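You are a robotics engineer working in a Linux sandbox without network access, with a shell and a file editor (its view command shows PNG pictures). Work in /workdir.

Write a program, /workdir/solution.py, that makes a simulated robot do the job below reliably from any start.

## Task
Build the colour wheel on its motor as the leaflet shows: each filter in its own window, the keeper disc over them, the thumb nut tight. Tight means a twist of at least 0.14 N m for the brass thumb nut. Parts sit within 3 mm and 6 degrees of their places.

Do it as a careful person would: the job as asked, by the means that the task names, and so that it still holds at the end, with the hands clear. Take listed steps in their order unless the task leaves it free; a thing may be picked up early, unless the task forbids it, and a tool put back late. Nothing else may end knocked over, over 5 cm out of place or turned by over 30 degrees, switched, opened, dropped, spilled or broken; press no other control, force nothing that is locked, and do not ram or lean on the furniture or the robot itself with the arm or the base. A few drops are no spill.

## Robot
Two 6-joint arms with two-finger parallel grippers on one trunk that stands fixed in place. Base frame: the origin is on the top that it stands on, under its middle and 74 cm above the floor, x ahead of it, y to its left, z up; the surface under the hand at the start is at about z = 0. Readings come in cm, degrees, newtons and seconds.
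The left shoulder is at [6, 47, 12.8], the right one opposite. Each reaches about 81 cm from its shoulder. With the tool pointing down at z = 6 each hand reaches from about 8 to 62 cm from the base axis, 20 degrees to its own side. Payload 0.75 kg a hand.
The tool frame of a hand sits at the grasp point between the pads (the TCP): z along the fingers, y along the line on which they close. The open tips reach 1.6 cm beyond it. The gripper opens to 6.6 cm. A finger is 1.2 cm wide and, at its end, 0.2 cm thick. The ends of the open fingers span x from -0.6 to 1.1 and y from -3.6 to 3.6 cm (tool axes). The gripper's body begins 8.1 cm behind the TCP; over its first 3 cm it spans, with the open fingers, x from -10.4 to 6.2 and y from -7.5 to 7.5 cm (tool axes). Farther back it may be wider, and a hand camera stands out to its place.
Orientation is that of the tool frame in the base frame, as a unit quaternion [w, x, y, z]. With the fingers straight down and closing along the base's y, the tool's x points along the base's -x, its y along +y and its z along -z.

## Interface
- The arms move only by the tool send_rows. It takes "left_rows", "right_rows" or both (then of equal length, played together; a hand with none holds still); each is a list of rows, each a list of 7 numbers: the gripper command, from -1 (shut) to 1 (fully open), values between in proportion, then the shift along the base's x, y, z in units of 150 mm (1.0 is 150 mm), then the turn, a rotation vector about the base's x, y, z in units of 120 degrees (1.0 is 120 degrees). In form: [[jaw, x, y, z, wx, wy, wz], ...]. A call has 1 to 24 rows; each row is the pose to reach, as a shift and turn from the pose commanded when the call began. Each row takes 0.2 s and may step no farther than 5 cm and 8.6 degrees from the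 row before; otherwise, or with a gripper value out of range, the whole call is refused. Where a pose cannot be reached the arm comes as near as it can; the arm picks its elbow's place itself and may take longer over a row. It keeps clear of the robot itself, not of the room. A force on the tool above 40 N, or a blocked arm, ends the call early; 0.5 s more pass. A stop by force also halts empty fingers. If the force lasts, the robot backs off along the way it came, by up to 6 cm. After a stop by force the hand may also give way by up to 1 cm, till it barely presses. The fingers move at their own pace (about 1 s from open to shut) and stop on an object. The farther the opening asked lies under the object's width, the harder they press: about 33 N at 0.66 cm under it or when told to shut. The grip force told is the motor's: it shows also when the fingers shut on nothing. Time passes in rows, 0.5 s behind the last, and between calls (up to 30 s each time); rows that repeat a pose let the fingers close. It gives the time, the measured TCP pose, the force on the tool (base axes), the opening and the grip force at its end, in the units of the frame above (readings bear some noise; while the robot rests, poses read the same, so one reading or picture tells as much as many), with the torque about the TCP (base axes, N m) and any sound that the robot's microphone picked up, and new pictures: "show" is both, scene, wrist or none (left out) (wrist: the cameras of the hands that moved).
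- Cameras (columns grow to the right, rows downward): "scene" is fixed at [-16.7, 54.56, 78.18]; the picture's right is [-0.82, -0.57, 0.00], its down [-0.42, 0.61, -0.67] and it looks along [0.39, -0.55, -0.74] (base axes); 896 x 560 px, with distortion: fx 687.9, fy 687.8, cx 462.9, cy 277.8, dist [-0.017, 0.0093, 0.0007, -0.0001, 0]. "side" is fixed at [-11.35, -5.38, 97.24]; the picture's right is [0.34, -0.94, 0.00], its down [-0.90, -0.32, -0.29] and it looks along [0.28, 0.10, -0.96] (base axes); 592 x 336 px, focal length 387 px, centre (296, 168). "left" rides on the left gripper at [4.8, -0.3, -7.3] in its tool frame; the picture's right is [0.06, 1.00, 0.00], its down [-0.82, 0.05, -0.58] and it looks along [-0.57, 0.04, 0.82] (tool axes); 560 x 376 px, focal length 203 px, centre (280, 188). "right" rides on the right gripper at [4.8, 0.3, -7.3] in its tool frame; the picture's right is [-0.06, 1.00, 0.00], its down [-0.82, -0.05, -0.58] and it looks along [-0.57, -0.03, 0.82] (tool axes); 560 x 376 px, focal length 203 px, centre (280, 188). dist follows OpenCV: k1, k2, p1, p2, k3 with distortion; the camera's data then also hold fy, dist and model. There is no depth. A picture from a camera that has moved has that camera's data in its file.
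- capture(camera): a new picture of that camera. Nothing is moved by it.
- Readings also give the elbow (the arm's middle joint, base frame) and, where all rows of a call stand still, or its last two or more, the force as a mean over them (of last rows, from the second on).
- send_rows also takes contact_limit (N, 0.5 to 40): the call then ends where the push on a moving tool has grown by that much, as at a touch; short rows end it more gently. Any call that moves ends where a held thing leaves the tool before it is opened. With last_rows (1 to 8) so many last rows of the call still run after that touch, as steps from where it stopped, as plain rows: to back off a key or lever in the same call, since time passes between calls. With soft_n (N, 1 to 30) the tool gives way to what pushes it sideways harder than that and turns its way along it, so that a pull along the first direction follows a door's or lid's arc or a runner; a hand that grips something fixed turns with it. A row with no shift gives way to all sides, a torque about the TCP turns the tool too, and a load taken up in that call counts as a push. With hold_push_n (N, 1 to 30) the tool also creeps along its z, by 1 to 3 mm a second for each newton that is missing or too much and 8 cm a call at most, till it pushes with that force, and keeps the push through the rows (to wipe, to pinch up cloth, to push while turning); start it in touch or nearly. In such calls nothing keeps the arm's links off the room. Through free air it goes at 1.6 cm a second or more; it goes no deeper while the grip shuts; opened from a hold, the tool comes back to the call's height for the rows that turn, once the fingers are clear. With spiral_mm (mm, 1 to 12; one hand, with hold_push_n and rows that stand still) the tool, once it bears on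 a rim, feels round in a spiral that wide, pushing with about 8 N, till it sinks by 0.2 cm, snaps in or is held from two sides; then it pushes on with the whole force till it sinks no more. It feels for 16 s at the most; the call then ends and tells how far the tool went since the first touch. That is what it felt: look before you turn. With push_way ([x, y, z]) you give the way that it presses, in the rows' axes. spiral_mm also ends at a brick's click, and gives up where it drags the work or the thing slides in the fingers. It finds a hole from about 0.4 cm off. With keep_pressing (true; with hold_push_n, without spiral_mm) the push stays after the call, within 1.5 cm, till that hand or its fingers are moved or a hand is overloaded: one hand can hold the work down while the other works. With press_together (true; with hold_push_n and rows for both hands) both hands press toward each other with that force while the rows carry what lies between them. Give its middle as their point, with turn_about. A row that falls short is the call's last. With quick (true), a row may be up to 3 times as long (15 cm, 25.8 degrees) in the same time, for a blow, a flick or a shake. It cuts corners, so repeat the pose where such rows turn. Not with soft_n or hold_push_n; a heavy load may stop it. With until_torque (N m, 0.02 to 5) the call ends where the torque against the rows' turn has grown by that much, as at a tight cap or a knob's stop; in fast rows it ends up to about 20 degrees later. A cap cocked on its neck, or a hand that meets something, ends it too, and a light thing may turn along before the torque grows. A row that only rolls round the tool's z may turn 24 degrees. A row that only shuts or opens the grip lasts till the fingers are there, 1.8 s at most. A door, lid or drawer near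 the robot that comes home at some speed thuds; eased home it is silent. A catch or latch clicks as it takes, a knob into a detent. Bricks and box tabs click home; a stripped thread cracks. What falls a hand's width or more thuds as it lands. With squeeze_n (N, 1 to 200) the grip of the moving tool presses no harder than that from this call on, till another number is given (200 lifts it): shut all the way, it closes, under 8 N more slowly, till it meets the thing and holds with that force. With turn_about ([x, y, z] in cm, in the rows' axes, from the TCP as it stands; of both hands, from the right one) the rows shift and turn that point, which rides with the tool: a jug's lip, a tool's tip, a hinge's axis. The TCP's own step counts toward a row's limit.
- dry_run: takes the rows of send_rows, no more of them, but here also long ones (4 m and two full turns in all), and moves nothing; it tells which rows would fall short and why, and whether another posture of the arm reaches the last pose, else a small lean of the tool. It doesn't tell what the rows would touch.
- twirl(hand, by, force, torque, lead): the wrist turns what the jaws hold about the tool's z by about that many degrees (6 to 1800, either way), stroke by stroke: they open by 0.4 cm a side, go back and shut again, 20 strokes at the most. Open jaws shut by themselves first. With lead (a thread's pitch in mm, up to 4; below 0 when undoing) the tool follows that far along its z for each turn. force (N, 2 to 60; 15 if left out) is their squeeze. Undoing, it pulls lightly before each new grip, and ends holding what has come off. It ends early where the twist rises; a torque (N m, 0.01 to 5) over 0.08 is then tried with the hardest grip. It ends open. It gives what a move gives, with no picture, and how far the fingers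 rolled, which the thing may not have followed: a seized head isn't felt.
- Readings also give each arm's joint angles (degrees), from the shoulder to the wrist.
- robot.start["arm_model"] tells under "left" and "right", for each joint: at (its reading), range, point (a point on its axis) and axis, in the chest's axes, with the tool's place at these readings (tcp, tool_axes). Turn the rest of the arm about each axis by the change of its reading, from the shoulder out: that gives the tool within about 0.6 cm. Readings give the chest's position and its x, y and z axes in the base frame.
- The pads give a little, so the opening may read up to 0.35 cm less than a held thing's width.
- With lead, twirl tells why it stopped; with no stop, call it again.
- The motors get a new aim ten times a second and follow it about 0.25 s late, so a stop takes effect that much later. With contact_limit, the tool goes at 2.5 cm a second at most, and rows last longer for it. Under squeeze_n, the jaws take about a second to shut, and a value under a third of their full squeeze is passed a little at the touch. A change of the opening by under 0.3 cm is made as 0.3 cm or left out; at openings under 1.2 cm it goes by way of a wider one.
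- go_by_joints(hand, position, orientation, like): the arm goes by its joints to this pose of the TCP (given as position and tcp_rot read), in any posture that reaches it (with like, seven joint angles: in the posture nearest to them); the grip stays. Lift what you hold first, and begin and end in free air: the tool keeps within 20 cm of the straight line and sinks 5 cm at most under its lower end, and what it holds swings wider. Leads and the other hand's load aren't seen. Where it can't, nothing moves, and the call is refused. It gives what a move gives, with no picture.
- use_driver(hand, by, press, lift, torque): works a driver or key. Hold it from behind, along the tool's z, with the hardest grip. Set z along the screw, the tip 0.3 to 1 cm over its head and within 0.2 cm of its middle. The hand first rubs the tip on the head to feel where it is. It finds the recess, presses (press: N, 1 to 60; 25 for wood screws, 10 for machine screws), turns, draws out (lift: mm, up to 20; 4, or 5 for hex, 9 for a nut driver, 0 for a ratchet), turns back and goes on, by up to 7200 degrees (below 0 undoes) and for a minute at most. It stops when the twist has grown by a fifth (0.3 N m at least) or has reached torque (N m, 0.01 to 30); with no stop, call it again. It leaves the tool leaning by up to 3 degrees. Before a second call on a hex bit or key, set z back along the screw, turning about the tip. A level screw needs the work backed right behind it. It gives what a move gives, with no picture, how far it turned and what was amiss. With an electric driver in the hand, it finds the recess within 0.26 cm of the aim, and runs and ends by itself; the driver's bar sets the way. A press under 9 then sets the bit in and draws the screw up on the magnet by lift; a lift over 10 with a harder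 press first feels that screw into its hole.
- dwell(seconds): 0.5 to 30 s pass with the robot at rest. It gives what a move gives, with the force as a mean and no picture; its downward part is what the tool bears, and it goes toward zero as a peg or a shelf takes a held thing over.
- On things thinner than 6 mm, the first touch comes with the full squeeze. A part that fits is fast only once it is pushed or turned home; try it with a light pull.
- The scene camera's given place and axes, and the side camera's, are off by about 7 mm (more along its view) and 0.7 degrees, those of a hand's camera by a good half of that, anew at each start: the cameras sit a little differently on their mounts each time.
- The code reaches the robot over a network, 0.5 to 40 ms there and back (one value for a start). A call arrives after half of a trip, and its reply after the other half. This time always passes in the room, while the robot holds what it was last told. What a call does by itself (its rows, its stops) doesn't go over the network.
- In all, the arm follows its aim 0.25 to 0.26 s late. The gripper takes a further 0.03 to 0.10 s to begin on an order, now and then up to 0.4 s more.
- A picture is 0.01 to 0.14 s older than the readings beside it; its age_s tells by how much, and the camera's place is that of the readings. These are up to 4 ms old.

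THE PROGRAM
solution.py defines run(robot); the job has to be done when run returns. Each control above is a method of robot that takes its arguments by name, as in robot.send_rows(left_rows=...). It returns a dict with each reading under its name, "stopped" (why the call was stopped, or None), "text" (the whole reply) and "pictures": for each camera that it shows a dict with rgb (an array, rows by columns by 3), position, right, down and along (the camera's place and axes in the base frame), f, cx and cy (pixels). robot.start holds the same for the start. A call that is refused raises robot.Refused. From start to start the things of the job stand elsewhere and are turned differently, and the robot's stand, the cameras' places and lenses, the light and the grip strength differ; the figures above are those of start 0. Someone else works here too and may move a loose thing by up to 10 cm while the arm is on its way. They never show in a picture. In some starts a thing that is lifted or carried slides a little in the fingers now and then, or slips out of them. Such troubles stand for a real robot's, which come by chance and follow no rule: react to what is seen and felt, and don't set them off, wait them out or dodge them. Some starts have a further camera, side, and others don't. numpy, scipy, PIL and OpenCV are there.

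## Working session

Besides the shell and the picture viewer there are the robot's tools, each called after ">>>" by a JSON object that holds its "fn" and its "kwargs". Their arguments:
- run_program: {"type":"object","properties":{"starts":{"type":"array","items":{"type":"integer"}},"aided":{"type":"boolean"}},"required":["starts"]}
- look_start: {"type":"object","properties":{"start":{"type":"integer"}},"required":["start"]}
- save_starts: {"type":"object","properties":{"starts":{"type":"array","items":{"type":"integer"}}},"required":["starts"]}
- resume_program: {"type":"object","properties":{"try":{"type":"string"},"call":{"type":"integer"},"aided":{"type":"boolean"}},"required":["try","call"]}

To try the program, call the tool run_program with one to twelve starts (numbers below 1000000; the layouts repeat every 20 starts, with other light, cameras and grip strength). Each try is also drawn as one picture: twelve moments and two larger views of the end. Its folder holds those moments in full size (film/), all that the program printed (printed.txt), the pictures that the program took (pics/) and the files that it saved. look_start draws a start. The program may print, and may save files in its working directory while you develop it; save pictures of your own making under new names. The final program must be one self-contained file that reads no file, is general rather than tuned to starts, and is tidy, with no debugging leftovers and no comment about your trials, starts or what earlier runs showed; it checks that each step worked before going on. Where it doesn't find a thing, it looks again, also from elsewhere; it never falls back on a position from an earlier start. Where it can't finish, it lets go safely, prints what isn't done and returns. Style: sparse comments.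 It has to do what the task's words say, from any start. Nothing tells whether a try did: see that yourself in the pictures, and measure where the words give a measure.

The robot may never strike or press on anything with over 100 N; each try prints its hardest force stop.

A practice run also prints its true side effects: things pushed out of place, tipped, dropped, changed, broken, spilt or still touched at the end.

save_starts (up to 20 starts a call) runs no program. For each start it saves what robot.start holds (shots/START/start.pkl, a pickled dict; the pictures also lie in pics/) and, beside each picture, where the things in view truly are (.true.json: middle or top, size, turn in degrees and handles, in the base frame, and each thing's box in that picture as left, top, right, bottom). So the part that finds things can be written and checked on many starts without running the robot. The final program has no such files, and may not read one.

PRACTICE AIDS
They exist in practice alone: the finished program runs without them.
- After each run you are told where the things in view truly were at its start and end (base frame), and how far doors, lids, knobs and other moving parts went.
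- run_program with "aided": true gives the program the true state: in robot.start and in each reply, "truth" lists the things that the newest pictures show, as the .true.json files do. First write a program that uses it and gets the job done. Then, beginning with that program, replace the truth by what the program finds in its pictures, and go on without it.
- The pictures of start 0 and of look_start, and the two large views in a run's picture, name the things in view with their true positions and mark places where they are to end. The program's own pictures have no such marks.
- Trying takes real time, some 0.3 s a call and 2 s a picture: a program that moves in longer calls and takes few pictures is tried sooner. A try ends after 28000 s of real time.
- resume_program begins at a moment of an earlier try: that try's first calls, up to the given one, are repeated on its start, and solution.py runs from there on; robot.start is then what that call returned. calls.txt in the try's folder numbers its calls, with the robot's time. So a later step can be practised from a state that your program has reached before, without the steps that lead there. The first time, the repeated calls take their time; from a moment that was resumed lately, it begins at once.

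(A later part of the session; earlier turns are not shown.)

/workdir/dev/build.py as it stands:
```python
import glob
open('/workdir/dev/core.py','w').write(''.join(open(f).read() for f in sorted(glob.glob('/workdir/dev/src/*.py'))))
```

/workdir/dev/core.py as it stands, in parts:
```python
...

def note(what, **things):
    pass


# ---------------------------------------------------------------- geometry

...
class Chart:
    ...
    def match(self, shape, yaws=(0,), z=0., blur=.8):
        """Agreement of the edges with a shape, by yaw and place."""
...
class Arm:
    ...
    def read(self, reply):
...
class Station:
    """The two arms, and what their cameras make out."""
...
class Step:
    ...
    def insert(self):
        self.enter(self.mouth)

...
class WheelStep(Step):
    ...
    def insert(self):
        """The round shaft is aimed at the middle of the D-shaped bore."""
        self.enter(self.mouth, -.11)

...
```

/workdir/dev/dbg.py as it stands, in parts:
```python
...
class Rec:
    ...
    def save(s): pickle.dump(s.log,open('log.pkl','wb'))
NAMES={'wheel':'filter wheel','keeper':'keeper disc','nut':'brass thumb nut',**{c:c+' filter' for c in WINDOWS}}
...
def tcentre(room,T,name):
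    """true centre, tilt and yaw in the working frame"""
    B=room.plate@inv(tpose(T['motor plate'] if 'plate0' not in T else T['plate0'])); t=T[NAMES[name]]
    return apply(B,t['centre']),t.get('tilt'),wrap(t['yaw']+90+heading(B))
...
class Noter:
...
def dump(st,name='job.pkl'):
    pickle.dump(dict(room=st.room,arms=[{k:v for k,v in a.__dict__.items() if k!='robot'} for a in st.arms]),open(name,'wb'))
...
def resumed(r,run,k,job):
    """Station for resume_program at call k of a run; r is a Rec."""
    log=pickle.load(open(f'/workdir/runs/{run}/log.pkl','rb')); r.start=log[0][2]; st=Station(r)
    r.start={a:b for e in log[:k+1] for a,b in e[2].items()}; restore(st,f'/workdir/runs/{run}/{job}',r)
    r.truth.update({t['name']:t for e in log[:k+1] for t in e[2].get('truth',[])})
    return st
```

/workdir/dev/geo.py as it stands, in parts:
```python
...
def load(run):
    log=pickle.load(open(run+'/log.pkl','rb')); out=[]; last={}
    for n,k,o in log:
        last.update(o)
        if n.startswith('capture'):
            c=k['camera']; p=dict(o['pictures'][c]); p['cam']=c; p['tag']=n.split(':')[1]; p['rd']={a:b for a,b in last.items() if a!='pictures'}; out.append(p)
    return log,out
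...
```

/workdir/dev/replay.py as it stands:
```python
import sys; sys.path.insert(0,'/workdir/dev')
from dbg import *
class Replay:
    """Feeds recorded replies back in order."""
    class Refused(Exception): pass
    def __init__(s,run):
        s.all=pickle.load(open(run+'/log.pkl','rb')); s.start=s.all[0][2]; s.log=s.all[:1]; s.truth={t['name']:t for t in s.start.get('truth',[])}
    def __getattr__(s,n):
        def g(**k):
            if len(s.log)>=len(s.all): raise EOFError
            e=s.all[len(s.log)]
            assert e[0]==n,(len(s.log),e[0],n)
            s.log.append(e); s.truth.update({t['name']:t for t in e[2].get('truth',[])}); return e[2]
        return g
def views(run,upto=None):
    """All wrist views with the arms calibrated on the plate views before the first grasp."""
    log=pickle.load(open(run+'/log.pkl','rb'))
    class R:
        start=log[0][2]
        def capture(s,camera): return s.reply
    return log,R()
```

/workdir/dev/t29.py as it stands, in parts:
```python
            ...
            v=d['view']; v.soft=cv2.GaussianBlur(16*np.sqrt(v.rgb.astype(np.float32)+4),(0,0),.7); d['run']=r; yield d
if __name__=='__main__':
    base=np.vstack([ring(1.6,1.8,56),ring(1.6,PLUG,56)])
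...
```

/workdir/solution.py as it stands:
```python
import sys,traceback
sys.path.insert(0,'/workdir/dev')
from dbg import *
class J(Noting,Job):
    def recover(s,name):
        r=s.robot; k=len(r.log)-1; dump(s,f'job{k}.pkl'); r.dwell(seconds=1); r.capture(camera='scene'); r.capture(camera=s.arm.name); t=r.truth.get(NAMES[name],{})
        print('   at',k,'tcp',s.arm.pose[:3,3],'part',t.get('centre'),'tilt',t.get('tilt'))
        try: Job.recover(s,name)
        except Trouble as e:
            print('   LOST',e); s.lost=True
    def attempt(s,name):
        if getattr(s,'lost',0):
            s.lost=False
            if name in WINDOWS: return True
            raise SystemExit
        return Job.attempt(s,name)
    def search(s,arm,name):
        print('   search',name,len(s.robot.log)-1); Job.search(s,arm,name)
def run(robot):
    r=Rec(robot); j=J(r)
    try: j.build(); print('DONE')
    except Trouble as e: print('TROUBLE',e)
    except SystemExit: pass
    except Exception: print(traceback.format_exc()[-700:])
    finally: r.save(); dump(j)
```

```bash
cd /workdir; cat > dev/wrap_full.py <<'E'
import sys,traceback
sys.path.insert(0,'/workdir/dev')
from dbg import *
def run(robot):
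    r=Rec(robot); watch(r,Station(r))
E
cat >> dev/dbg.py <<'E'
def watch(r,st,pics=True,body=None):
    N=Noter(r,st,pics)
    def hook(what,step):
        k=len(r.log)-1
        if what.startswith('plan'): dump(st,f'job{k}.pkl')
        if what.startswith('trouble'):
            dump(st,f'job{k}.pkl'); r.capture(camera='scene'); nm=what.split()[-1]
            if NAMES[nm] in r.truth and 'motor plate' in r.truth:
                c,t,y=tcentre(st.room,r.truth,nm); print('   at',k,'true',c,'tilt',t)
    N.hook=hook; keep=core.Station; core.Station=lambda robot:st
    try: (body or (lambda:core.run(r)))()
    except Trouble as e: print('TROUBLE',e)
    except Exception: print(traceback.format_exc()[-900:])
    finally: core.Station=keep; r.save(); dump(st); print('calls',len(r.log),'cpu',round(time.process_time()))
E
sed -i '1s/.*/import sys,time,pickle,traceback,cv2,numpy as np/' dev/dbg.py
cat > dev/final.py <<'E'
import re
s=open('/workdir/dev/core.py').read()
s=s.replace('def note(what, **things):\n    pass\n\n\n','')
s=''.join(l for l in s.splitlines(True) if not re.match(r'\s+note\(',l))
assert 'note(' not in s
compile(s,'solution.py','exec')
open('/workdir/solution.py','w').write(s)
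for i,l in enumerate(s.splitlines(),1):
    if len(l)>120: print('long',i,len(l),l.strip()[:60])
print(len(s.splitlines()),'lines')
E
cat > dev/rp.py <<'E'
"""python dev/rp.py run : replays a run through the current code (notes to /tmp/rp)"""
import sys,os,shutil; sys.path.insert(0,'/workdir/dev')
from replay import *
def replay(run,body=None,pics=True):
    r=Replay('/workdir/runs/'+run); r.save=lambda:None
    shutil.rmtree('/tmp/rp',ignore_errors=True); os.makedirs('/tmp/rp'); os.chdir('/tmp/rp')
    st=Station(r); watch(r,st,pics,body and (lambda:body(st))); return st
if __name__=='__main__':
    for run in sys.argv[1:]:
        replay(run); os.system('tail -n 3 notes.txt')
E
cp dev/wrap_full.py solution.py; python dev/rp.py 022_start1 2>&1 | tail -20; du -sh runs; df -h /workdir | tail -1
```

```text
  File "/workdir/dev/core.py", line 1292, in enter
    if self.entered(mouth):
       ~~~~~~~~~~~~^^^^^^^
  File "/workdir/dev/core.py", line 1393, in entered
    self.refresh()
    ~~~~~~~~~~~~^^
  File "/workdir/dev/core.py", line 1236, in refresh
    view = self.check_hold()
  File "/workdir/dev/core.py", line 1218, in check_hold
    arm, view = self.arm, self.arm.look()
                          ~~~~~~~~~~~~~^^
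  File "/workdir/dev/core.py", line 555, in look
    picture = self.robot.capture(camera=self.name)['pictures'][self.name]
              ~~~~~~~~~~~~~~~~~~^^^^^^^^^^^^^^^^^^
  File "/workdir/dev/replay.py", line 12, in g
    assert e[0]==n,(len(s.log),e[0],n)
           ^^^^^^^
AssertionError: (109, 'send_rows', 'capture')

calls 109 cpu 38
2.0G	runs
/dev/vda        252G  3.6G   78G   5% /
```

>>> {"fn": "run_program", "kwargs": {"starts": [45,46,48,49,50,51], "aided": true}}

```text
start 45: the program ran to its end; ended at 833 s after 571 calls; force stops 0; side effects: none; picture: runs/023_start45/film.png
truly, at the start (base frame, cm): filter wheel middle [27.8, 32.4, 1.0], turned 140.0 degrees; red filter middle [15.2, -33.6, 0.9], turned -45.0 degrees; green filter middle [23.4, -20.1, 0.9], turned 11.0 degrees; blue filter middle [31.3, -15.0, 0.9], turned 135.0 degrees; yellow filter middle [1.0, -21.6, 0.9], turned -121.0 degrees; purple filter middle [12.3, -22.9, 0.9], turned 101.0 degrees; orange filter middle [33.9, 17.8, 0.9], turned -126.0 degrees; teal filter middle [23.7, -15.0, 0.9], turned -87.0 degrees; pink filter middle [28.6, -25.2, 0.9], turned -173.0 degrees; keeper disc middle [36.8, 6.5, 0.7], turned 73.0 degrees; brass thumb nut middle [38.9, -18.8, 0.8], turned 6.0 degrees; colour wheel leaflet middle [54.0, 12.3, 13.3], turned -90.0 degrees; motor plate middle [21.0, 5.0, 4.7], turned -90.0 degrees
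truly, at the end (base frame, cm): filter wheel middle [21.1, 4.9, 5.6], turned -94.0 degrees; red filter middle [16.5, 1.6, 5.6], turned -148.0 degrees; green filter middle [19.7, -0.5, 5.6], turned -10.0 degrees; blue filter middle [23.5, -0.2, 5.6], turned 150.0 degrees; yellow filter middle [26.1, 2.6, 5.6], turned -109.0 degrees; purple filter middle [26.4, 6.4, 5.6], turned 114.0 degrees; orange filter middle [24.2, 9.5, 5.6], turned -124.0 degrees; teal filter middle [20.5, 10.4, 5.6], turned -90.0 degrees; pink filter middle [17.1, 8.7, 5.6], turned -122.0 degrees; keeper disc middle [21.1, 4.8, 7.3], turned 44.0 degrees; brass thumb nut middle [21.1, 4.9, 8.9], turned -136.0 degrees; motor plate middle [21.1, 4.9, 4.7], turned -91.0 degrees; colour wheel leaflet middle [54.0, 12.3, 13.3], turned -90.0 degrees
red: the red does not sit in its place
   at 201 true [16.48  2.12  5.6 ] tilt 0
   STOP 478 send_rows stopped in row 18 (right hand): the torque grew by the amount asked; the commanded pose is now the measured one
   STOP 504 send_rows stopped in row 3 (right hand): the torque grew by the amount asked; the commanded pose is now the measured one
Not finished: row 1 steps farther than a row can; nothing moved. Not mounted: nut.
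calls 570 cpu 55

start 46: the program ran to its end; ended at 856 s after 563 calls; force stops 0; side effects: none; picture: runs/023_start46/film.png
truly, at the start (base frame, cm): filter wheel middle [26.8, 27.8, 1.0], turned -98.0 degrees; red filter middle [31.8, -15.8, 0.9], turned -162.0 degrees; green filter middle [52.3, -28.5, 0.9], turned -153.0 degrees; blue filter middle [44.4, -16.2, 0.9], turned -9.0 degrees; yellow filter middle [21.9, -7.3, 0.9], turned 33.0 degrees; purple filter middle [15.5, -25.6, 0.9], turned 121.0 degrees; orange filter middle [49.3, 8.8, 0.9], turned 154.0 degrees; teal filter middle [28.3, -8.1, 0.9], turned 34.0 degrees; pink filter middle [25.9, -23.7, 0.9], turned -100.0 degrees; keeper disc middle [47.2, -7.4, 0.7], turned -7.0 degrees; brass thumb nut middle [7.3, -13.3, 0.8], turned 103.0 degrees; motor plate middle [31.0, 5.0, 4.7], turned -90.0 degrees; colour wheel leaflet middle [65.9, 5.3, 13.3], turned -88.0 degrees
truly, at the end (base frame, cm): filter wheel middle [31.0, 5.1, 5.6], turned -90.0 degrees; red filter middle [26.7, 1.5, 5.6], turned -103.0 degrees; green filter middle [30.0, -0.4, 5.6], turned -110.0 degrees; blue filter middle [33.7, 0.3, 5.6], turned 44.0 degrees; yellow filter middle [36.2, 3.1, 5.6], turned 51.0 degrees; purple filter middle [36.3, 7.0, 5.6], turned -29.0 degrees; orange filter middle [33.8, 10.0, 5.6], turned -156.0 degrees; teal filter middle [30.1, 10.6, 5.6], turned 77.0 degrees; pink filter middle [26.7, 8.6, 5.6], turned -78.0 degrees; keeper disc middle [31.0, 5.0, 7.3], turned -3.0 degrees; brass thumb nut middle [31.0, 5.1, 8.7], turned -110.0 degrees; motor plate middle [31.0, 5.1, 4.7], turned -90.0 degrees
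orange: the orange is not where it was
   at 278 true [49.7  18.01  0.9 ] tilt 0
   STOP 551 send_rows stopped in row 6 (left hand): the torque grew by the amount asked; the commanded pose is now the measured one
The colour wheel is built and its nut is tight.
calls 564 cpu 59

start 48: the program ran to its end; ended at 854 s after 565 calls; force stops 0; side effects: none; picture: runs/023_start48/film.png
truly, at the start (base frame, cm): filter wheel middle [21.0, 34.1, 1.0], turned 13.0 degrees; red filter middle [25.9, -30.8, 0.9], turned 90.0 degrees; green filter middle [3.9, -9.1, 0.9], turned 128.0 degrees; blue filter middle [44.5, -4.6, 0.9], turned -82.0 degrees; yellow filter middle [15.3, -15.4, 0.9], turned -92.0 degrees; purple filter middle [41.5, -23.0, 0.9], turned -178.0 degrees; orange filter middle [43.4, 3.0, 0.9], turned -115.0 degrees; teal filter middle [29.7, -24.1, 0.9], turned 89.0 degrees; pink filter middle [20.2, -11.7, 0.9], turned 176.0 degrees; keeper disc middle [43.9, 14.9, 0.7], turned -24.0 degrees; brass thumb nut middle [25.7, -18.9, 0.8], turned -122.0 degrees; motor plate middle [26.0, 5.0, 4.7], turned -90.0 degrees; colour wheel leaflet middle [63.5, 6.8, 13.3], turned -86.0 degrees
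truly, at the end (base frame, cm): filter wheel middle [26.0, 5.0, 5.6], turned -89.0 degrees; red filter middle [21.8, 1.4, 5.6], turned 169.0 degrees; green filter middle [25.1, -0.5, 5.6], turned -169.0 degrees; blue filter middle [28.8, 0.3, 5.6], turned -68.0 degrees; yellow filter middle [31.3, 3.2, 5.6], turned -102.0 degrees; purple filter middle [31.2, 7.0, 5.6], turned -129.0 degrees; orange filter middle [28.8, 9.9, 5.6], turned -130.0 degrees; teal filter middle [25.0, 10.6, 5.6], turned 98.0 degrees; pink filter middle [21.7, 8.6, 5.6], turned 179.0 degrees; keeper disc middle [26.0, 5.1, 7.3], turned -42.0 degrees; brass thumb nut middle [26.0, 5.0, 8.7], turned -88.0 degrees; motor plate middle [26.0, 5.0, 4.7], turned -90.0 degrees
   STOP 548 send_rows stopped in row 20 (left hand): the torque grew by the amount asked; the commanded pose is now the measured one
The colour wheel is built and its nut is tight.
calls 566 cpu 60

start 49: the program ran to its end; ended at 798 s after 618 calls; force stops 0; side effects: none; picture: runs/023_start49/film.png
truly, at the start (base frame, cm): filter wheel middle [22.2, 36.2, 1.0], turned -176.0 degrees; red filter middle [16.5, -30.5, 0.9], turned -109.0 degrees; green filter middle [46.4, -5.6, 0.9], turned -14.0 degrees; blue filter middle [35.2, -24.0, 0.9], turned 154.0 degrees; yellow filter middle [26.2, 17.4, 0.9], turned -14.0 degrees; purple filter middle [13.9, -3.7, 0.9], turned -14.0 degrees; orange filter middle [47.2, 11.1, 0.9], turned 6.0 degrees; teal filter middle [47.5, -14.9, 0.9], turned 105.0 degrees; pink filter middle [34.7, -13.9, 0.9], turned -67.0 degrees; keeper disc middle [39.8, 28.3, 0.7], turned 18.0 degrees; brass thumb nut middle [29.8, -21.8, 0.8], turned 66.0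 degrees; motor plate middle [31.0, 5.0, 4.7], turned -90.0 degrees; colour wheel leaflet middle [66.6, 2.8, 13.3], turned -82.0 degrees
truly, at the end (base frame, cm): filter wheel middle [29.7, 3.5, 5.6], turned -87.0 degrees; red filter middle [25.6, -0.3, 5.6], turned -58.0 degrees; green filter middle [29.0, -2.0, 5.6], turned -10.0 degrees; blue filter middle [32.8, -1.2, 5.6], turned -147.0 degrees; yellow filter middle [35.0, 1.9, 5.6], turned -15.0 degrees; purple filter middle [34.8, 5.7, 5.6], turned -53.0 degrees; orange filter middle [32.2, 8.5, 5.6], turned 34.0 degrees; teal filter middle [28.4, 9.0, 5.6], turned 153.0 degrees; pink filter middle [25.2, 6.9, 5.6], turned -40.0 degrees; keeper disc middle [29.7, 3.5, 7.3], turned -24.0 degrees; brass thumb nut middle [29.7, 3.5, 9.3], turned -103.0 degrees; motor plate middle [29.7, 3.5, 4.7], turned -87.0 degrees
   STOP 76 send_rows stopped in row 5 (left hand): the held thing left the tool; the commanded pose is now the measured one
wheel: stopped in row 5 (left hand): the held thing left the tool; the commanded pose is now the measured one
   at 76 true [21.51 36.61  1.  ] tilt 0
nut: the nut has come off the shaft
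   at 517 true [30.61  5.37  9.3 ] tilt 0
   STOP 555 send_rows stopped in row 12 (left hand): the torque grew by the amount asked; the commanded pose is now the measured one
Not finished: row 1 steps farther than a row can; nothing moved. Not mounted: nut.
calls 618 cpu 65

start 50: the program ran to its end; ended at 717 s after 452 calls; force stops 0; side effects: none; picture: runs/023_start50/film.png
truly, at the start (base frame, cm): filter wheel middle [21.8, 25.8, 1.0], turned -59.0 degrees; red filter middle [39.0, -20.5, 0.9], turned 29.0 degrees; green filter middle [31.4, -12.6, 0.9], turned -112.0 degrees; blue filter middle [26.7, -22.8, 0.9], turned 70.0 degrees; yellow filter middle [12.6, -14.9, 0.9], turned -157.0 degrees; purple filter middle [42.3, -6.0, 0.9], turned -10.0 degrees; orange filter middle [51.9, -24.4, 0.9], turned 102.0 degrees; teal filter middle [44.7, -31.1, 0.9], turned 53.0 degrees; pink filter middle [50.4, -16.3, 0.9], turned 150.0 degrees; keeper disc middle [44.6, 19.2, 0.7], turned 149.0 degrees; brass thumb nut middle [40.8, 6.1, 0.8], turned -24.0 degrees; motor plate middle [26.0, 0.0, 4.7], turned -90.0 degrees; colour wheel leaflet middle [65.3, -2.4, 13.3], turned -90.0 degrees
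truly, at the end (base frame, cm): filter wheel middle [25.9, 0.1, 5.6], turned -89.0 degrees; red filter middle [21.7, -3.5, 5.6], turned 94.0 degrees; green filter middle [25.0, -5.5, 5.6], turned -113.0 degrees; blue filter middle [28.8, -4.7, 5.6], turned 83.0 degrees; yellow filter middle [31.2, -1.8, 5.6], turned -158.0 degrees; purple filter middle [31.2, 2.1, 5.6], turned 69.0 degrees; orange filter middle [28.7, 4.9, 5.6], turned 127.0 degrees; teal filter middle [24.9, 5.6, 5.6], turned 101.0 degrees; pink filter middle [21.6, 3.7, 5.6], turned 139.0 degrees; keeper disc middle [25.9, 0.1, 7.3], turned 117.0 degrees; brass thumb nut middle [25.9, 0.1, 8.7], turned -46.0 degrees; motor plate middle [25.9, 0.1, 4.7], turned -90.0 degrees
   STOP 436 send_rows stopped in row 20 (left hand): the torque grew by the amount asked; the commanded pose is now the measured one
The colour wheel is built and its nut is tight.
calls 453 cpu 52

start 51: the program ran to its end; ended at 809 s after 528 calls; force stops 0; side effects: none; picture: runs/023_start51/film.png
truly, at the start (base frame, cm): filter wheel middle [25.2, 34.8, 1.0], turned -107.0 degrees; red filter middle [33.4, -16.7, 0.9], turned 70.0 degrees; green filter middle [23.4, -30.7, 0.9], turned 14.0 degrees; blue filter middle [29.2, -24.9, 0.9], turned 179.0 degrees; yellow filter middle [44.4, 7.1, 0.9], turned -69.0 degrees; purple filter middle [41.2, -12.5, 0.9], turned -101.0 degrees; orange filter middle [48.9, -25.9, 0.9], turned -131.0 degrees; teal filter middle [37.8, -30.7, 0.9], turned 7.0 degrees; pink filter middle [49.1, -6.4, 0.9], turned 74.0 degrees; keeper disc middle [50.2, 16.8, 0.7], turned 15.0 degrees; brass thumb nut middle [15.9, -10.5, 0.8], turned -30.0 degrees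; motor plate middle [31.0, 5.0, 4.7], turned -90.0 degrees; colour wheel leaflet middle [69.1, 5.7, 13.3], turned -91.0 degrees
truly, at the end (base frame, cm): filter wheel middle [31.0, 5.0, 5.6], turned -90.0 degrees; red filter middle [26.7, 1.4, 5.6], turned 134.0 degrees; green filter middle [30.0, -0.5, 5.6], turned 16.0 degrees; blue filter middle [33.8, 0.2, 5.6], turned 161.0 degrees; yellow filter middle [36.2, 3.1, 5.6], turned -31.0 degrees; purple filter middle [36.2, 6.9, 5.6], turned -54.0 degrees; orange filter middle [33.7, 9.8, 5.6], turned -128.0 degrees; teal filter middle [30.0, 10.5, 5.6], turned -8.0 degrees; pink filter middle [26.6, 8.6, 5.6], turned 104.0 degrees; keeper disc middle [31.0, 5.0, 7.3], turned -34.0 degrees; brass thumb nut middle [31.0, 5.0, 8.7], turned 11.0 degrees; motor plate middle [31.0, 5.0, 4.7], turned -90.0 degrees
   STOP 514 send_rows stopped in row 20 (left hand): the torque grew by the amount asked; the commanded pose is now the measured one
The colour wheel is built and its nut is tight.
calls 529 cpu 56
```

```bash
cd /workdir; sed -n '/plan nut/,$p' runs/023_start45/notes.txt | cut -c1-210 | tail -n 22; echo; sed -n '/plan nut/,$p' runs/023_start49/notes.txt | cut -c1-210
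```

```text
[375] plan nut: cost=0.77 yaw=37.5 lean=0.0 arm=right spots=0.0
[379] locate nut: share 0.68 n 57 at [ 38.94 -18.07   0.67] yaw 0.0 tilt 0.3  TRUE [ 38.76 -17.99   0.8 ] yaw 96 tilt 0
[381] locate nut: share 0.63 n 53 at [ 38.94 -18.05   0.58] yaw 0.0 tilt 0.1  TRUE [ 38.76 -17.99   0.8 ] yaw 96 tilt 0
[383] grasp: miss=[-0.06 -0.05  0.1  -0.1   0.   -0.02]
[386] held nut: share 0.83 n 65 at [ 39.08 -17.95   2.99] yaw -0.0 tilt 0.7 change=[-0.16  0.01  0.06  0.25  0.8   0.  ] width=2.32 TRUE [ 38.76 -17.99   3.2 ] yaw 101 tilt 0
[388] held nut: share 0.78 n 61 at [20.52  5.7  12.47] yaw 28.1 tilt 2.2 change=[-0.   -0.03 -0.    1.17 -1.22 -0.01] width=2.32 TRUE [20.46  5.64 12.6 ] yaw 129 tilt 1
[388] sight keeper: share 0.74 n 45 at [20.74  5.63  7.35] yaw -1.7 tilt 0.0  TRUE [20.76  5.74  7.3 ] yaw -157 tilt 0
[391] above: miss=[0.03 0.05 0.57] turn=[ 0.11 -0.09  0.18]
[392] below: miss=[ 0.03  0.1  -0.52]
[400] turned nut: share 0.63 n 53 at [20.73  5.64  9.43] yaw -0.0 tilt 0.1  TRUE [20.76  5.74  9.4 ] yaw 5 tilt 0
[414] turned nut: share 0.67 n 56 at [20.68  5.56  9.3 ] yaw -0.0 tilt 0.2  TRUE [20.76  5.74  9.3 ] yaw 98 tilt 0
[428] turned nut: share 0.65 n 55 at [20.69  5.6   9.24] yaw -0.0 tilt 0.1  TRUE [20.76  5.74  9.3 ] yaw -173 tilt 0
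[440] turned nut: share 0.63 n 53 at [20.68  5.6   9.16] yaw -0.0 tilt 0.1  TRUE [20.76  5.74  9.2 ] yaw -84 tilt 0
[454] turned nut: share 0.76 n 64 at [20.71  5.63  9.07] yaw -0.0 tilt 0.2  TRUE [20.76  5.74  9.1 ] yaw 8 tilt 0
[468] turned nut: share 0.77 n 65 at [20.71  5.64  8.97] yaw -0.0 tilt 0.2  TRUE [20.76  5.74  9.  ] yaw 96 tilt 0
[489] cinch: torques=[0.01 0.06 0.08 0.06 0.11 0.09 0.07 0.1  0.07] friction=0.03 squeeze=19.0
[496] turned nut: share 0.77 n 65 at [20.73  5.64  8.94] yaw -0.0 tilt 0.2  TRUE [20.76  5.74  8.9 ] yaw -33 tilt 0
[515] cinch: torques=[0.06 0.09 0.08 0.08 0.06 0.09 0.09 0.1  0.06] friction=0.03 squeeze=23.0

[439] plan nut: cost=0.0 yaw=45.0 lean=0.0 arm=right spots=1.0
[443] locate nut: share 0.95 n 80 at [ 29.57 -21.46   0.73] yaw 0.0 tilt 0.1  TRUE [ 29.59 -21.44   0.8 ] yaw 156 tilt 0
[445] locate nut: share 0.84 n 70 at [ 29.6  -21.46   0.77] yaw 0.0 tilt 0.2  TRUE [ 29.59 -21.44   0.8 ] yaw 156 tilt 0
[446] grasp: miss=[ 0.04 -0.03 -0.11 -0.21  0.2  -0.03]
[449] held nut: share 0.86 n 66 at [ 29.64 -21.63   3.07] yaw 0.0 tilt 0.3 change=[-0.    0.    0.02 -0.14 -0.27 -0.  ] width=2.3 TRUE [ 29.59 -21.64   3.1 ] yaw 157 tilt 0
[449] set down nut: cost=0.88 at=[15.97 -6.08  1.97] lean=0.0 tilt=0.46 TRUE [ 29.59 -21.64   3.1 ] yaw 157 tilt 0
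[455] plan nut: cost=0.54 yaw=247.5 lean=0.0 arm=left spots=0.0
[460] locate nut: share 0.60 n 50 at [16.03 -6.18  0.77] yaw -0.0 tilt 0.2  TRUE [16.09 -6.13  0.8 ] yaw -178 tilt 0
[462] locate nut: share 0.67 n 56 at [16.02 -6.19  0.73] yaw 0.0 tilt 0.2  TRUE [16.09 -6.13  0.8 ] yaw -178 tilt 0
[468] grasp: miss=[ 0.    0.05 -0.14  0.09  0.04 -0.23]
[471] held nut: share 0.78 n 60 at [15.95 -6.16  2.95] yaw 0.0 tilt 0.9 change=[-0.08  0.02  0.04  0.04  0.52  0.  ] width=2.3 TRUE [15.99 -6.03  3.  ] yaw -180 tilt 0
[473] held nut: share 0.77 n 60 at [30.7   5.47 11.7 ] yaw 54.9 tilt 1.3 change=[ 0.08 -0.02 -0.06 -0.72 -0.81  0.01] width=2.3 TRUE [30.61  5.57 11.7 ] yaw -125 tilt 1
[473] sight keeper: share 0.75 n 42 at [30.55  5.43  7.35] yaw -0.1 tilt 0.1  TRUE [30.61  5.37  7.3 ] yaw 68 tilt 0
[483] above: miss=[ 0.   -0.04  0.62] turn=[-0.22  0.11  0.27]
[484] below: miss=[ 0.03 -0.08 -0.28]
[486] held nut: share 0.73 n 56 at [30.55  5.49 10.87] yaw 54.9 tilt 0.8 change=[-0.02  0.02  0.    0.53 -0.18  0.01] width=2.3 TRUE [30.51  5.57 10.9 ] yaw -125 tilt 1
[486] sight keeper: share 0.78 n 40 at [30.58  5.42  7.33] yaw -0.1 tilt 0.1  TRUE [30.61  5.37  7.3 ] yaw 68 tilt 0
[494] above: miss=[0.02 0.04 0.64] turn=[ 0.21 -0.22  0.  ]
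[495] below: miss=[ 0.03 -0.06 -0.4 ]
[503] turned nut: share 0.74 n 62 at [30.6   5.43  9.4 ] yaw 0.0 tilt 0.2  TRUE [30.61  5.37  9.4 ] yaw 99 tilt 0
[517] turned nut: share 0.42 n 35 at [30.61  5.26  8.47] yaw 0.0 tilt 0.0  TRUE [30.61  5.37  9.3 ] yaw -170 tilt 0
[517] trouble nut:  TRUE [30.61  5.37  9.3 ] yaw -170 tilt 0
[527] sight wheel: share 0.79 n 376 at [30.6   5.35  5.51] yaw -2.1 tilt 0.1  TRUE [30.61  5.37  5.6 ] yaw -3 tilt 0
[527] rummage nut: share 0.71 n 183 at [30.66  5.38  9.29] yaw 0.3 tilt 5.6  TRUE [30.61  5.37  9.3 ] yaw -170 tilt 0
[527] plan nut: cost=0.54 yaw=300.0 lean=0.0 arm=left spots=0.0
[529] locate nut: share 0.78 n 65 at [30.62  5.36  9.37] yaw -0.0 tilt 2.5  TRUE [30.61  5.37  9.3 ] yaw -170 tilt 0
[531] locate nut: share 0.76 n 64 at [30.61  5.33  9.34] yaw -0.0 tilt 1.9  TRUE [30.61  5.37  9.3 ] yaw -170 tilt 0
[534] grasp: miss=[ 0.04  0.04 -0.13  0.12  0.03 -0.3 ]
[543] turned nut: share 0.68 n 57 at [30.61  5.42  9.25] yaw -0.0 tilt 0.3  TRUE [30.61  5.37  9.3 ] yaw 55 tilt 0
[566] cinch: torques=[0.05 0.09 0.07 0.1  0.05 0.08 0.07 0.08 0.05] friction=0.03 squeeze=19.0
```

```bash
cd /workdir; cat > dev/nt.py <<'E'
import sys; sys.path.insert(0,'/workdir/dev')
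from dbg import *
log=pickle.load(open(f'/workdir/runs/{sys.argv[1]}/log.pkl','rb')); a,b=int(sys.argv[2]),int(sys.argv[3])
T={}
for k,(n,kw,o) in enumerate(log[:b+1]):
    T.update({t['name']:t for t in o.get('truth',[])})
    if k<a: continue
    h='left' if 'left_rows' in kw else 'right' if 'right_rows' in kw else kw.get('camera')
    if n!='send_rows':
        t=T['brass thumb nut']; print(k,n,h,'nut',t['centre'],t['yaw'],'plate',T['motor plate']['centre'][:2],T['motor plate']['yaw']); continue
    r=np.array(kw[h+'_rows']); q=o[h+'_joint angles']; w,x,y,z=o[h+'_tcp_rot']; R=Rotation.from_quat([x,y,z,w]).as_matrix()
    print(k,h[0],len(r),'jaw %.1f'%r[-1,0],'d',r[-1,1:4]*15,'rz %.0f'%(r[-1,6]*120),{a:b for a,b in kw.items() if 'rows' not in a} or '','pos',o[h+'_position'],'roll',q[6],'F',o[h+'_contact_force'],'tq %.2f'%(-R[:,2]@o[h+'_ft_torque']),'w',o[h+'_width'],o[h+'_grasp_force'],'STOP'*bool(o['stopped']))
E
python dev/nt.py 023_start45 468 570 | cut -c1-200 | sed -n '1,14p;22,50p;52,60p;90,110p'
```

```text
468 capture right nut [21.0, 5.0, 9.0] 6.0 plate [21.0, 5.0] -90.0Traceback (most recent call last):
  File "/workdir/dev/nt.py", line 2, in <module>
    from dbg import *
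  File "/workdir/dev/dbg.py", line 2, in <module>
    import core
  File "/workdir/dev/core.py", line 12, in <module>
    from scipy.ndimage import gaussian_filter, label
    from ._support_alternative_backends import *
    from scipy._lib._array_api import (
        is_cupy, is_jax, scipy_namespace_for, SCIPY_ARRAY_API
    )
    from scipy._lib.array_api_compat import (
    ...<11 lines>...
    )
    from numpy import *  # noqa: F403  # pyright: ignore[reportWildcardImportFromLibrary]
    ^^^^^^^^^^^^^^^^^^^
  File "<frozen importlib._bootstrap>", line 1418, in _handle_fromlist
  File "<frozen importlib._bootstrap>", line 1420, in _handle_fromlist
    import numpy.testing as testing
    from ._private import extbuild
    import pathlib
    from ._local import *
    import ntpath
  File "<frozen importlib._bootstrap>", line 1360, in _find_and_load
  File "<frozen importlib._bootstrap>", line 1331, in _find_and_load_unlocked
  File "<frozen importlib._bootstrap>", line 935, in _load_unlocked
  File "<frozen importlib._bootstrap>", line 1176, in exec_module
  File "<frozen ntpath>", line 172, in <module>
  File "/workdir/dev/nt.py", line 11, in <module>
    r=np.array(kw[h+'_rows']); q=o[h+'_joint angles']; w,x,y,z=o[h+'_tcp_rot']; R=Rotation.from_quat([x,y,z,w]).as_matrix()
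                                                                                  ^^^^^^^^
NameError: name 'Rotation' is not defined
```

```bash
cd /workdir; mv dev/nt.py dev/calls.py; rm -f dev/__pycache__/nt.*; python dev/calls.py 023_start45 468 570 | cut -c1-200 | sed -n '1,14p;21,40p;48,56p;96,110p'
```

```text
468 capture right nut [21.0, 5.0, 9.0] 6.0 plate [21.0, 5.0] -90.0
469 r 1 jaw 0.2 d [-0.35 -0.14  0.99] rz 0  pos [20.9, 5.51, 10.22] roll -145.6 F [4.3, 16.2, -0.6] tq -0.02 w 3.86 0.1 
470 r 1 jaw 0.2 d [-0.04 -0.21  0.15] rz -0  pos [20.78, 5.26, 10.38] roll -145.6 F [6.0, 17.6, 1.7] tq 0.00 w 3.86 0.0 
471 r 1 jaw 0.2 d [ 0.06  0.04 -0.74] rz 0  pos [20.74, 5.2, 10.23] roll -145.5 F [1.9, 2.1, -1.1] tq 0.03 w 3.86 0.1 
472 r 1 jaw 0.2 d [ 0.15  0.09 -0.14] rz -0  pos [20.78, 5.17, 10.25] roll -145.5 F [-1.5, -3.2, -0.7] tq -0.04 w 3.86 0.0 
473 r 1 jaw 0.2 d [-0.13  0.15  0.03] rz 0  pos [20.8, 5.44, 10.23] roll -145.3 F [2.5, 10.1, 1.6] tq -0.00 w 3.86 0.1 
474 r 1 jaw 0.2 d [ 0.12 -0.19 -0.03] rz -0  pos [20.75, 5.36, 10.14] roll -145.3 F [3.5, 12.2, 1.5] tq -0.00 w 3.86 0.1 
475 r 2 jaw -1.0 d [0. 0. 0.] rz -0 {'squeeze_n': 15} pos [20.65, 5.31, 10.15] roll -145.2 F [-2.6, -5.7, 0.4] tq 0.01 w 2.46 12.5 
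476 r 1 jaw -1.0 d [-0.12 -0.02 -0.08] rz 0  pos [20.65, 5.31, 10.15] roll -145.2 F [0.5, 2.9, -1.0] tq -0.03 w 2.46 12.6 
477 r 5 jaw -1.0 d [-0.01 -0.05 -1.45] rz 0  pos [20.67, 5.36, 10.03] roll -145.1 F [-3.6, -11.6, 3.3] tq 0.05 w 2.35 13.8 
478 r 20 jaw -1.0 d [ 0.    0.02 -0.02] rz -140 {'until_torque': 0.1} pos [20.71, 5.4, 9.81] roll -26.4 F [0.2, 3.3, 0.4] tq -0.12 w 2.35 13.1 STOP
479 r 5 jaw -1.0 d [ 0.06  0.27 -0.01] rz -0  pos [20.72, 5.41, 9.81] roll -26.8 F [-5.4, -19.0, 1.6] tq -0.04 w 2.35 13.5 
480 r 2 jaw -1.0 d [0. 0. 0.] rz -0 {'squeeze_n': 19} pos [20.72, 5.41, 9.81] roll -26.9 F [-3.5, -10.5, 0.3] tq -0.06 w 2.32 19.4 
481 r 1 jaw -1.0 d [ 0.  0. -0.] rz -2  pos [20.72, 5.41, 9.81] roll -25.5 F [0.7, -0.1, 4.2] tq 0.04 w 2.32 19.2 
488 r 1 jaw -1.0 d [ 0.  0. -0.] rz -2  pos [20.72, 5.41, 9.81] roll -7.9 F [-1.7, -6.5, 2.8] tq 0.13 w 2.32 19.4 
489 r 1 jaw -1.0 d [ 0.  0. -0.] rz -2  pos [20.72, 5.41, 9.81] roll -5.5 F [-3.1, -10.2, 0.9] tq 0.10 w 2.32 19.2 
490 r 1 jaw -1.0 d [0.03 0.07 1.47] rz 2  pos [20.72, 5.41, 9.83] roll -5.5 F [-3.1, -10.9, -14.3] tq -0.08 w 2.32 19.5 
491 r 2 jaw 0.2 d [0. 0. 0.] rz 0  pos [20.76, 5.49, 10.03] roll -5.9 F [0.7, 2.8, -3.7] tq 0.01 w 3.83 0.0 
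492 r 20 jaw 0.2 d [ 0.01 -0.23  0.94] rz -135  pos [20.73, 5.58, 12.58] roll 129.2 F [-3.8, -13.2, -3.1] tq -0.02 w 3.83 0.1 
493 r 20 jaw 0.2 d [ 0.03 -0.13 -2.88] rz 100  pos [20.83, 5.4, 8.64] roll 29.7 F [0.3, 1.7, -2.6] tq -0.02 w 3.83 0.1 
494 r 20 jaw 0.2 d [-0.13 -0.28  0.74] rz 100  pos [20.51, 5.04, 9.39] roll -71.6 F [-1.0, -3.8, -4.2] tq -0.03 w 3.83 0.0 
495 r 16 jaw 0.2 d [0.32 0.08 0.7 ] rz 74  pos [20.95, 5.21, 11.08] roll -145.7 F [0.6, 1.0, 1.8] tq -0.02 w 3.83 0.0 
496 capture right nut [21.0, 5.0, 8.9] -123.0 plate [21.0, 5.0] -90.0
497 r 1 jaw 0.2 d [-0.17  0.16 -0.42] rz 0  pos [21.05, 5.35, 10.41] roll -145.5 F [3.0, 7.5, 3.1] tq 0.05 w 3.83 0.0 
498 r 1 jaw 0.2 d [-0.32  0.01 -0.13] rz 0  pos [20.68, 5.41, 10.25] roll -145.4 F [2.0, 7.5, 2.3] tq -0.03 w 3.83 0.1 
499 r 1 jaw 0.2 d [ 0.23 -0.14  0.27] rz -0  pos [20.67, 5.37, 10.24] roll -145.7 F [1.5, 5.2, -0.6] tq -0.02 w 3.83 0.1 
500 r 1 jaw 0.2 d [ 0.05  0.1  -0.91] rz 0  pos [20.73, 5.3, 9.98] roll -145.8 F [-3.5, -13.4, -3.0] tq 0.02 w 3.83 0.0 
501 r 2 jaw -1.0 d [0. 0. 0.] rz 0 {'squeeze_n': 15} pos [20.68, 5.34, 9.95] roll -145.8 F [-1.9, -5.4, 2.1] tq 0.01 w 2.35 12.7 
502 r 1 jaw -1.0 d [-0.21  0.04 -0.29] rz 0  pos [20.66, 5.32, 9.97] roll -145.9 F [-3.3, -14.0, 0.9] tq 0.01 w 2.35 12.7 
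503 r 5 jaw -1.0 d [-0.03 -0.07 -1.43] rz 0  pos [20.68, 5.37, 9.81] roll -145.8 F [-3.2, -9.8, 14.8] tq -0.00 w 2.35 12.2 
504 r 20 jaw -1.0 d [ 0.    0.02 -0.02] rz -137 {'until_torque': 0.1} pos [20.69, 5.37, 9.82] roll -140.6 F [2.7, 9.1, 3.4] tq -0.11 w 2.35 13.0 STOP
505 r 5 jaw -1.0 d [ 0.32 -0.08 -0.03] rz -1  pos [20.68, 5.36, 9.82] roll -140.5 F [-3.7, -8.1, -2.0] tq -0.03 w 2.35 12.5 
506 r 2 jaw -1.0 d [0. 0. 0.] rz 0 {'squeeze_n': 23} pos [20.68, 5.37, 9.83] roll -140.4 F [-4.8, -14.4, -5.1] tq 0.00 w 2.32 19.1 
507 r 1 jaw -1.0 d [-0.  0. -0.] rz -2  pos [20.68, 5.37, 9.83] roll -138.7 F [0.4, 1.8, 1.6] tq 0.09 w 2.32 19.5 
515 r 1 jaw -1.0 d [-0.  0. -0.] rz -2  pos [20.66, 5.39, 9.83] roll -118.5 F [1.6, 8.4, 3.4] tq 0.09 w 2.32 19.0 
516 r 1 jaw -1.0 d [-0.01  0.09  1.48] rz 1  pos [20.71, 5.27, 9.86] roll -118.2 F [-3.3, -12.4, -15.1] tq 0.00 w 2.35 19.4 
517 r 2 jaw 0.2 d [0. 0. 0.] rz 0  pos [20.78, 5.38, 10.13] roll -118.3 F [0.1, 1.4, -4.5] tq -0.03 w 3.83 0.1 
518 r 20 jaw 0.2 d [ 0.17 -0.16  1.05] rz 131  pos [20.87, 5.36, 10.67] roll -174.9 F [2.6, 8.9, -1.8] tq -0.01 w 3.83 0.0 
519 r 20 jaw 0.2 d [-0.08  0.01 -0.69] rz 125  pos [20.89, 5.38, 10.83] roll -175.3 F [5.8, 19.1, 0.5] tq 0.02 w 3.83 0.0 
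520 r 20 jaw 0.2 d [-0.07 -0.02 -0.72] rz 140  pos [20.89, 5.38, 10.84] roll -175.3 F [5.4, 18.5, 1.3] tq -0.01 w 3.83 0.0 
521 r 20 jaw 0.2 d [-0.05  0.02 -0.62] rz 145  pos [20.88, 5.38, 10.86] roll -175.3 F [2.8, 8.4, -1.1] tq 0.00 w 3.83 0.0 
522 r 20 jaw 0.2 d [-0.07  0.   -0.61] rz 150  pos [20.72, 5.42, 10.79] roll -175.3 F [4.8, 19.5, 1.7] tq 0.01 w 3.83 0.1 
523 r 20 jaw 0.2 d [ 0.13 -0.03 -0.51] rz 147  pos [20.72, 5.42, 10.81] roll -175.3 F [3.9, 9.7, -1.3] tq -0.02 w 3.83 0.1 
563 r 20 jaw 0.2 d [-9.99 -1.49  1.26] rz -114  pos [18.11, 7.56, 12.36] roll -157.7 F [-2.5, -5.3, 0.4] tq -0.02 w 3.83 0.0 
564 r 20 jaw 0.2 d [-10.45  -1.21  -0.64] rz -123  pos [8.55, 6.49, 11.09] roll -171.9 F [1.6, 8.4, -3.3] tq 0.06 w 3.83 0.0 
565 r 5 jaw 0.2 d [-0.22 -2.57  7.33] rz -0  pos [8.23, 4.05, 18.53] roll -175.8 F [0.6, 9.5, -3.7] tq 0.05 w 3.83 0.1 
566 l 5 jaw 0.1 d [-0.05  0.18 -0.66] rz -0  pos [25.75, 40.93, 20.06] roll 2.4 F [0.3, 0.8, 4.7] tq -0.04 w 3.51 0.1 
567 r 20 jaw 0.2 d [-21.1  -17.25   6.77] rz 102  pos [-12.89, -13.31, 26.25] roll -110.3 F [-0.8, -7.8, -1.0] tq 0.04 w 3.83 0.0 
568 r 20 jaw 0.2 d [ 12.47 -33.19  -4.23] rz 65  pos [-3.31, -29.69, 26.04] roll -134.7 F [-1.1, 6.6, -0.9] tq 0.02 w 3.83 0.1 
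569 r 20 jaw 0.2 d [16.86 -2.67  7.35] rz 98  pos [-3.19, -29.82, 25.93] roll -135.0 F [0.7, 6.4, -1.5] tq 0.03 w 3.83 0.0 
```

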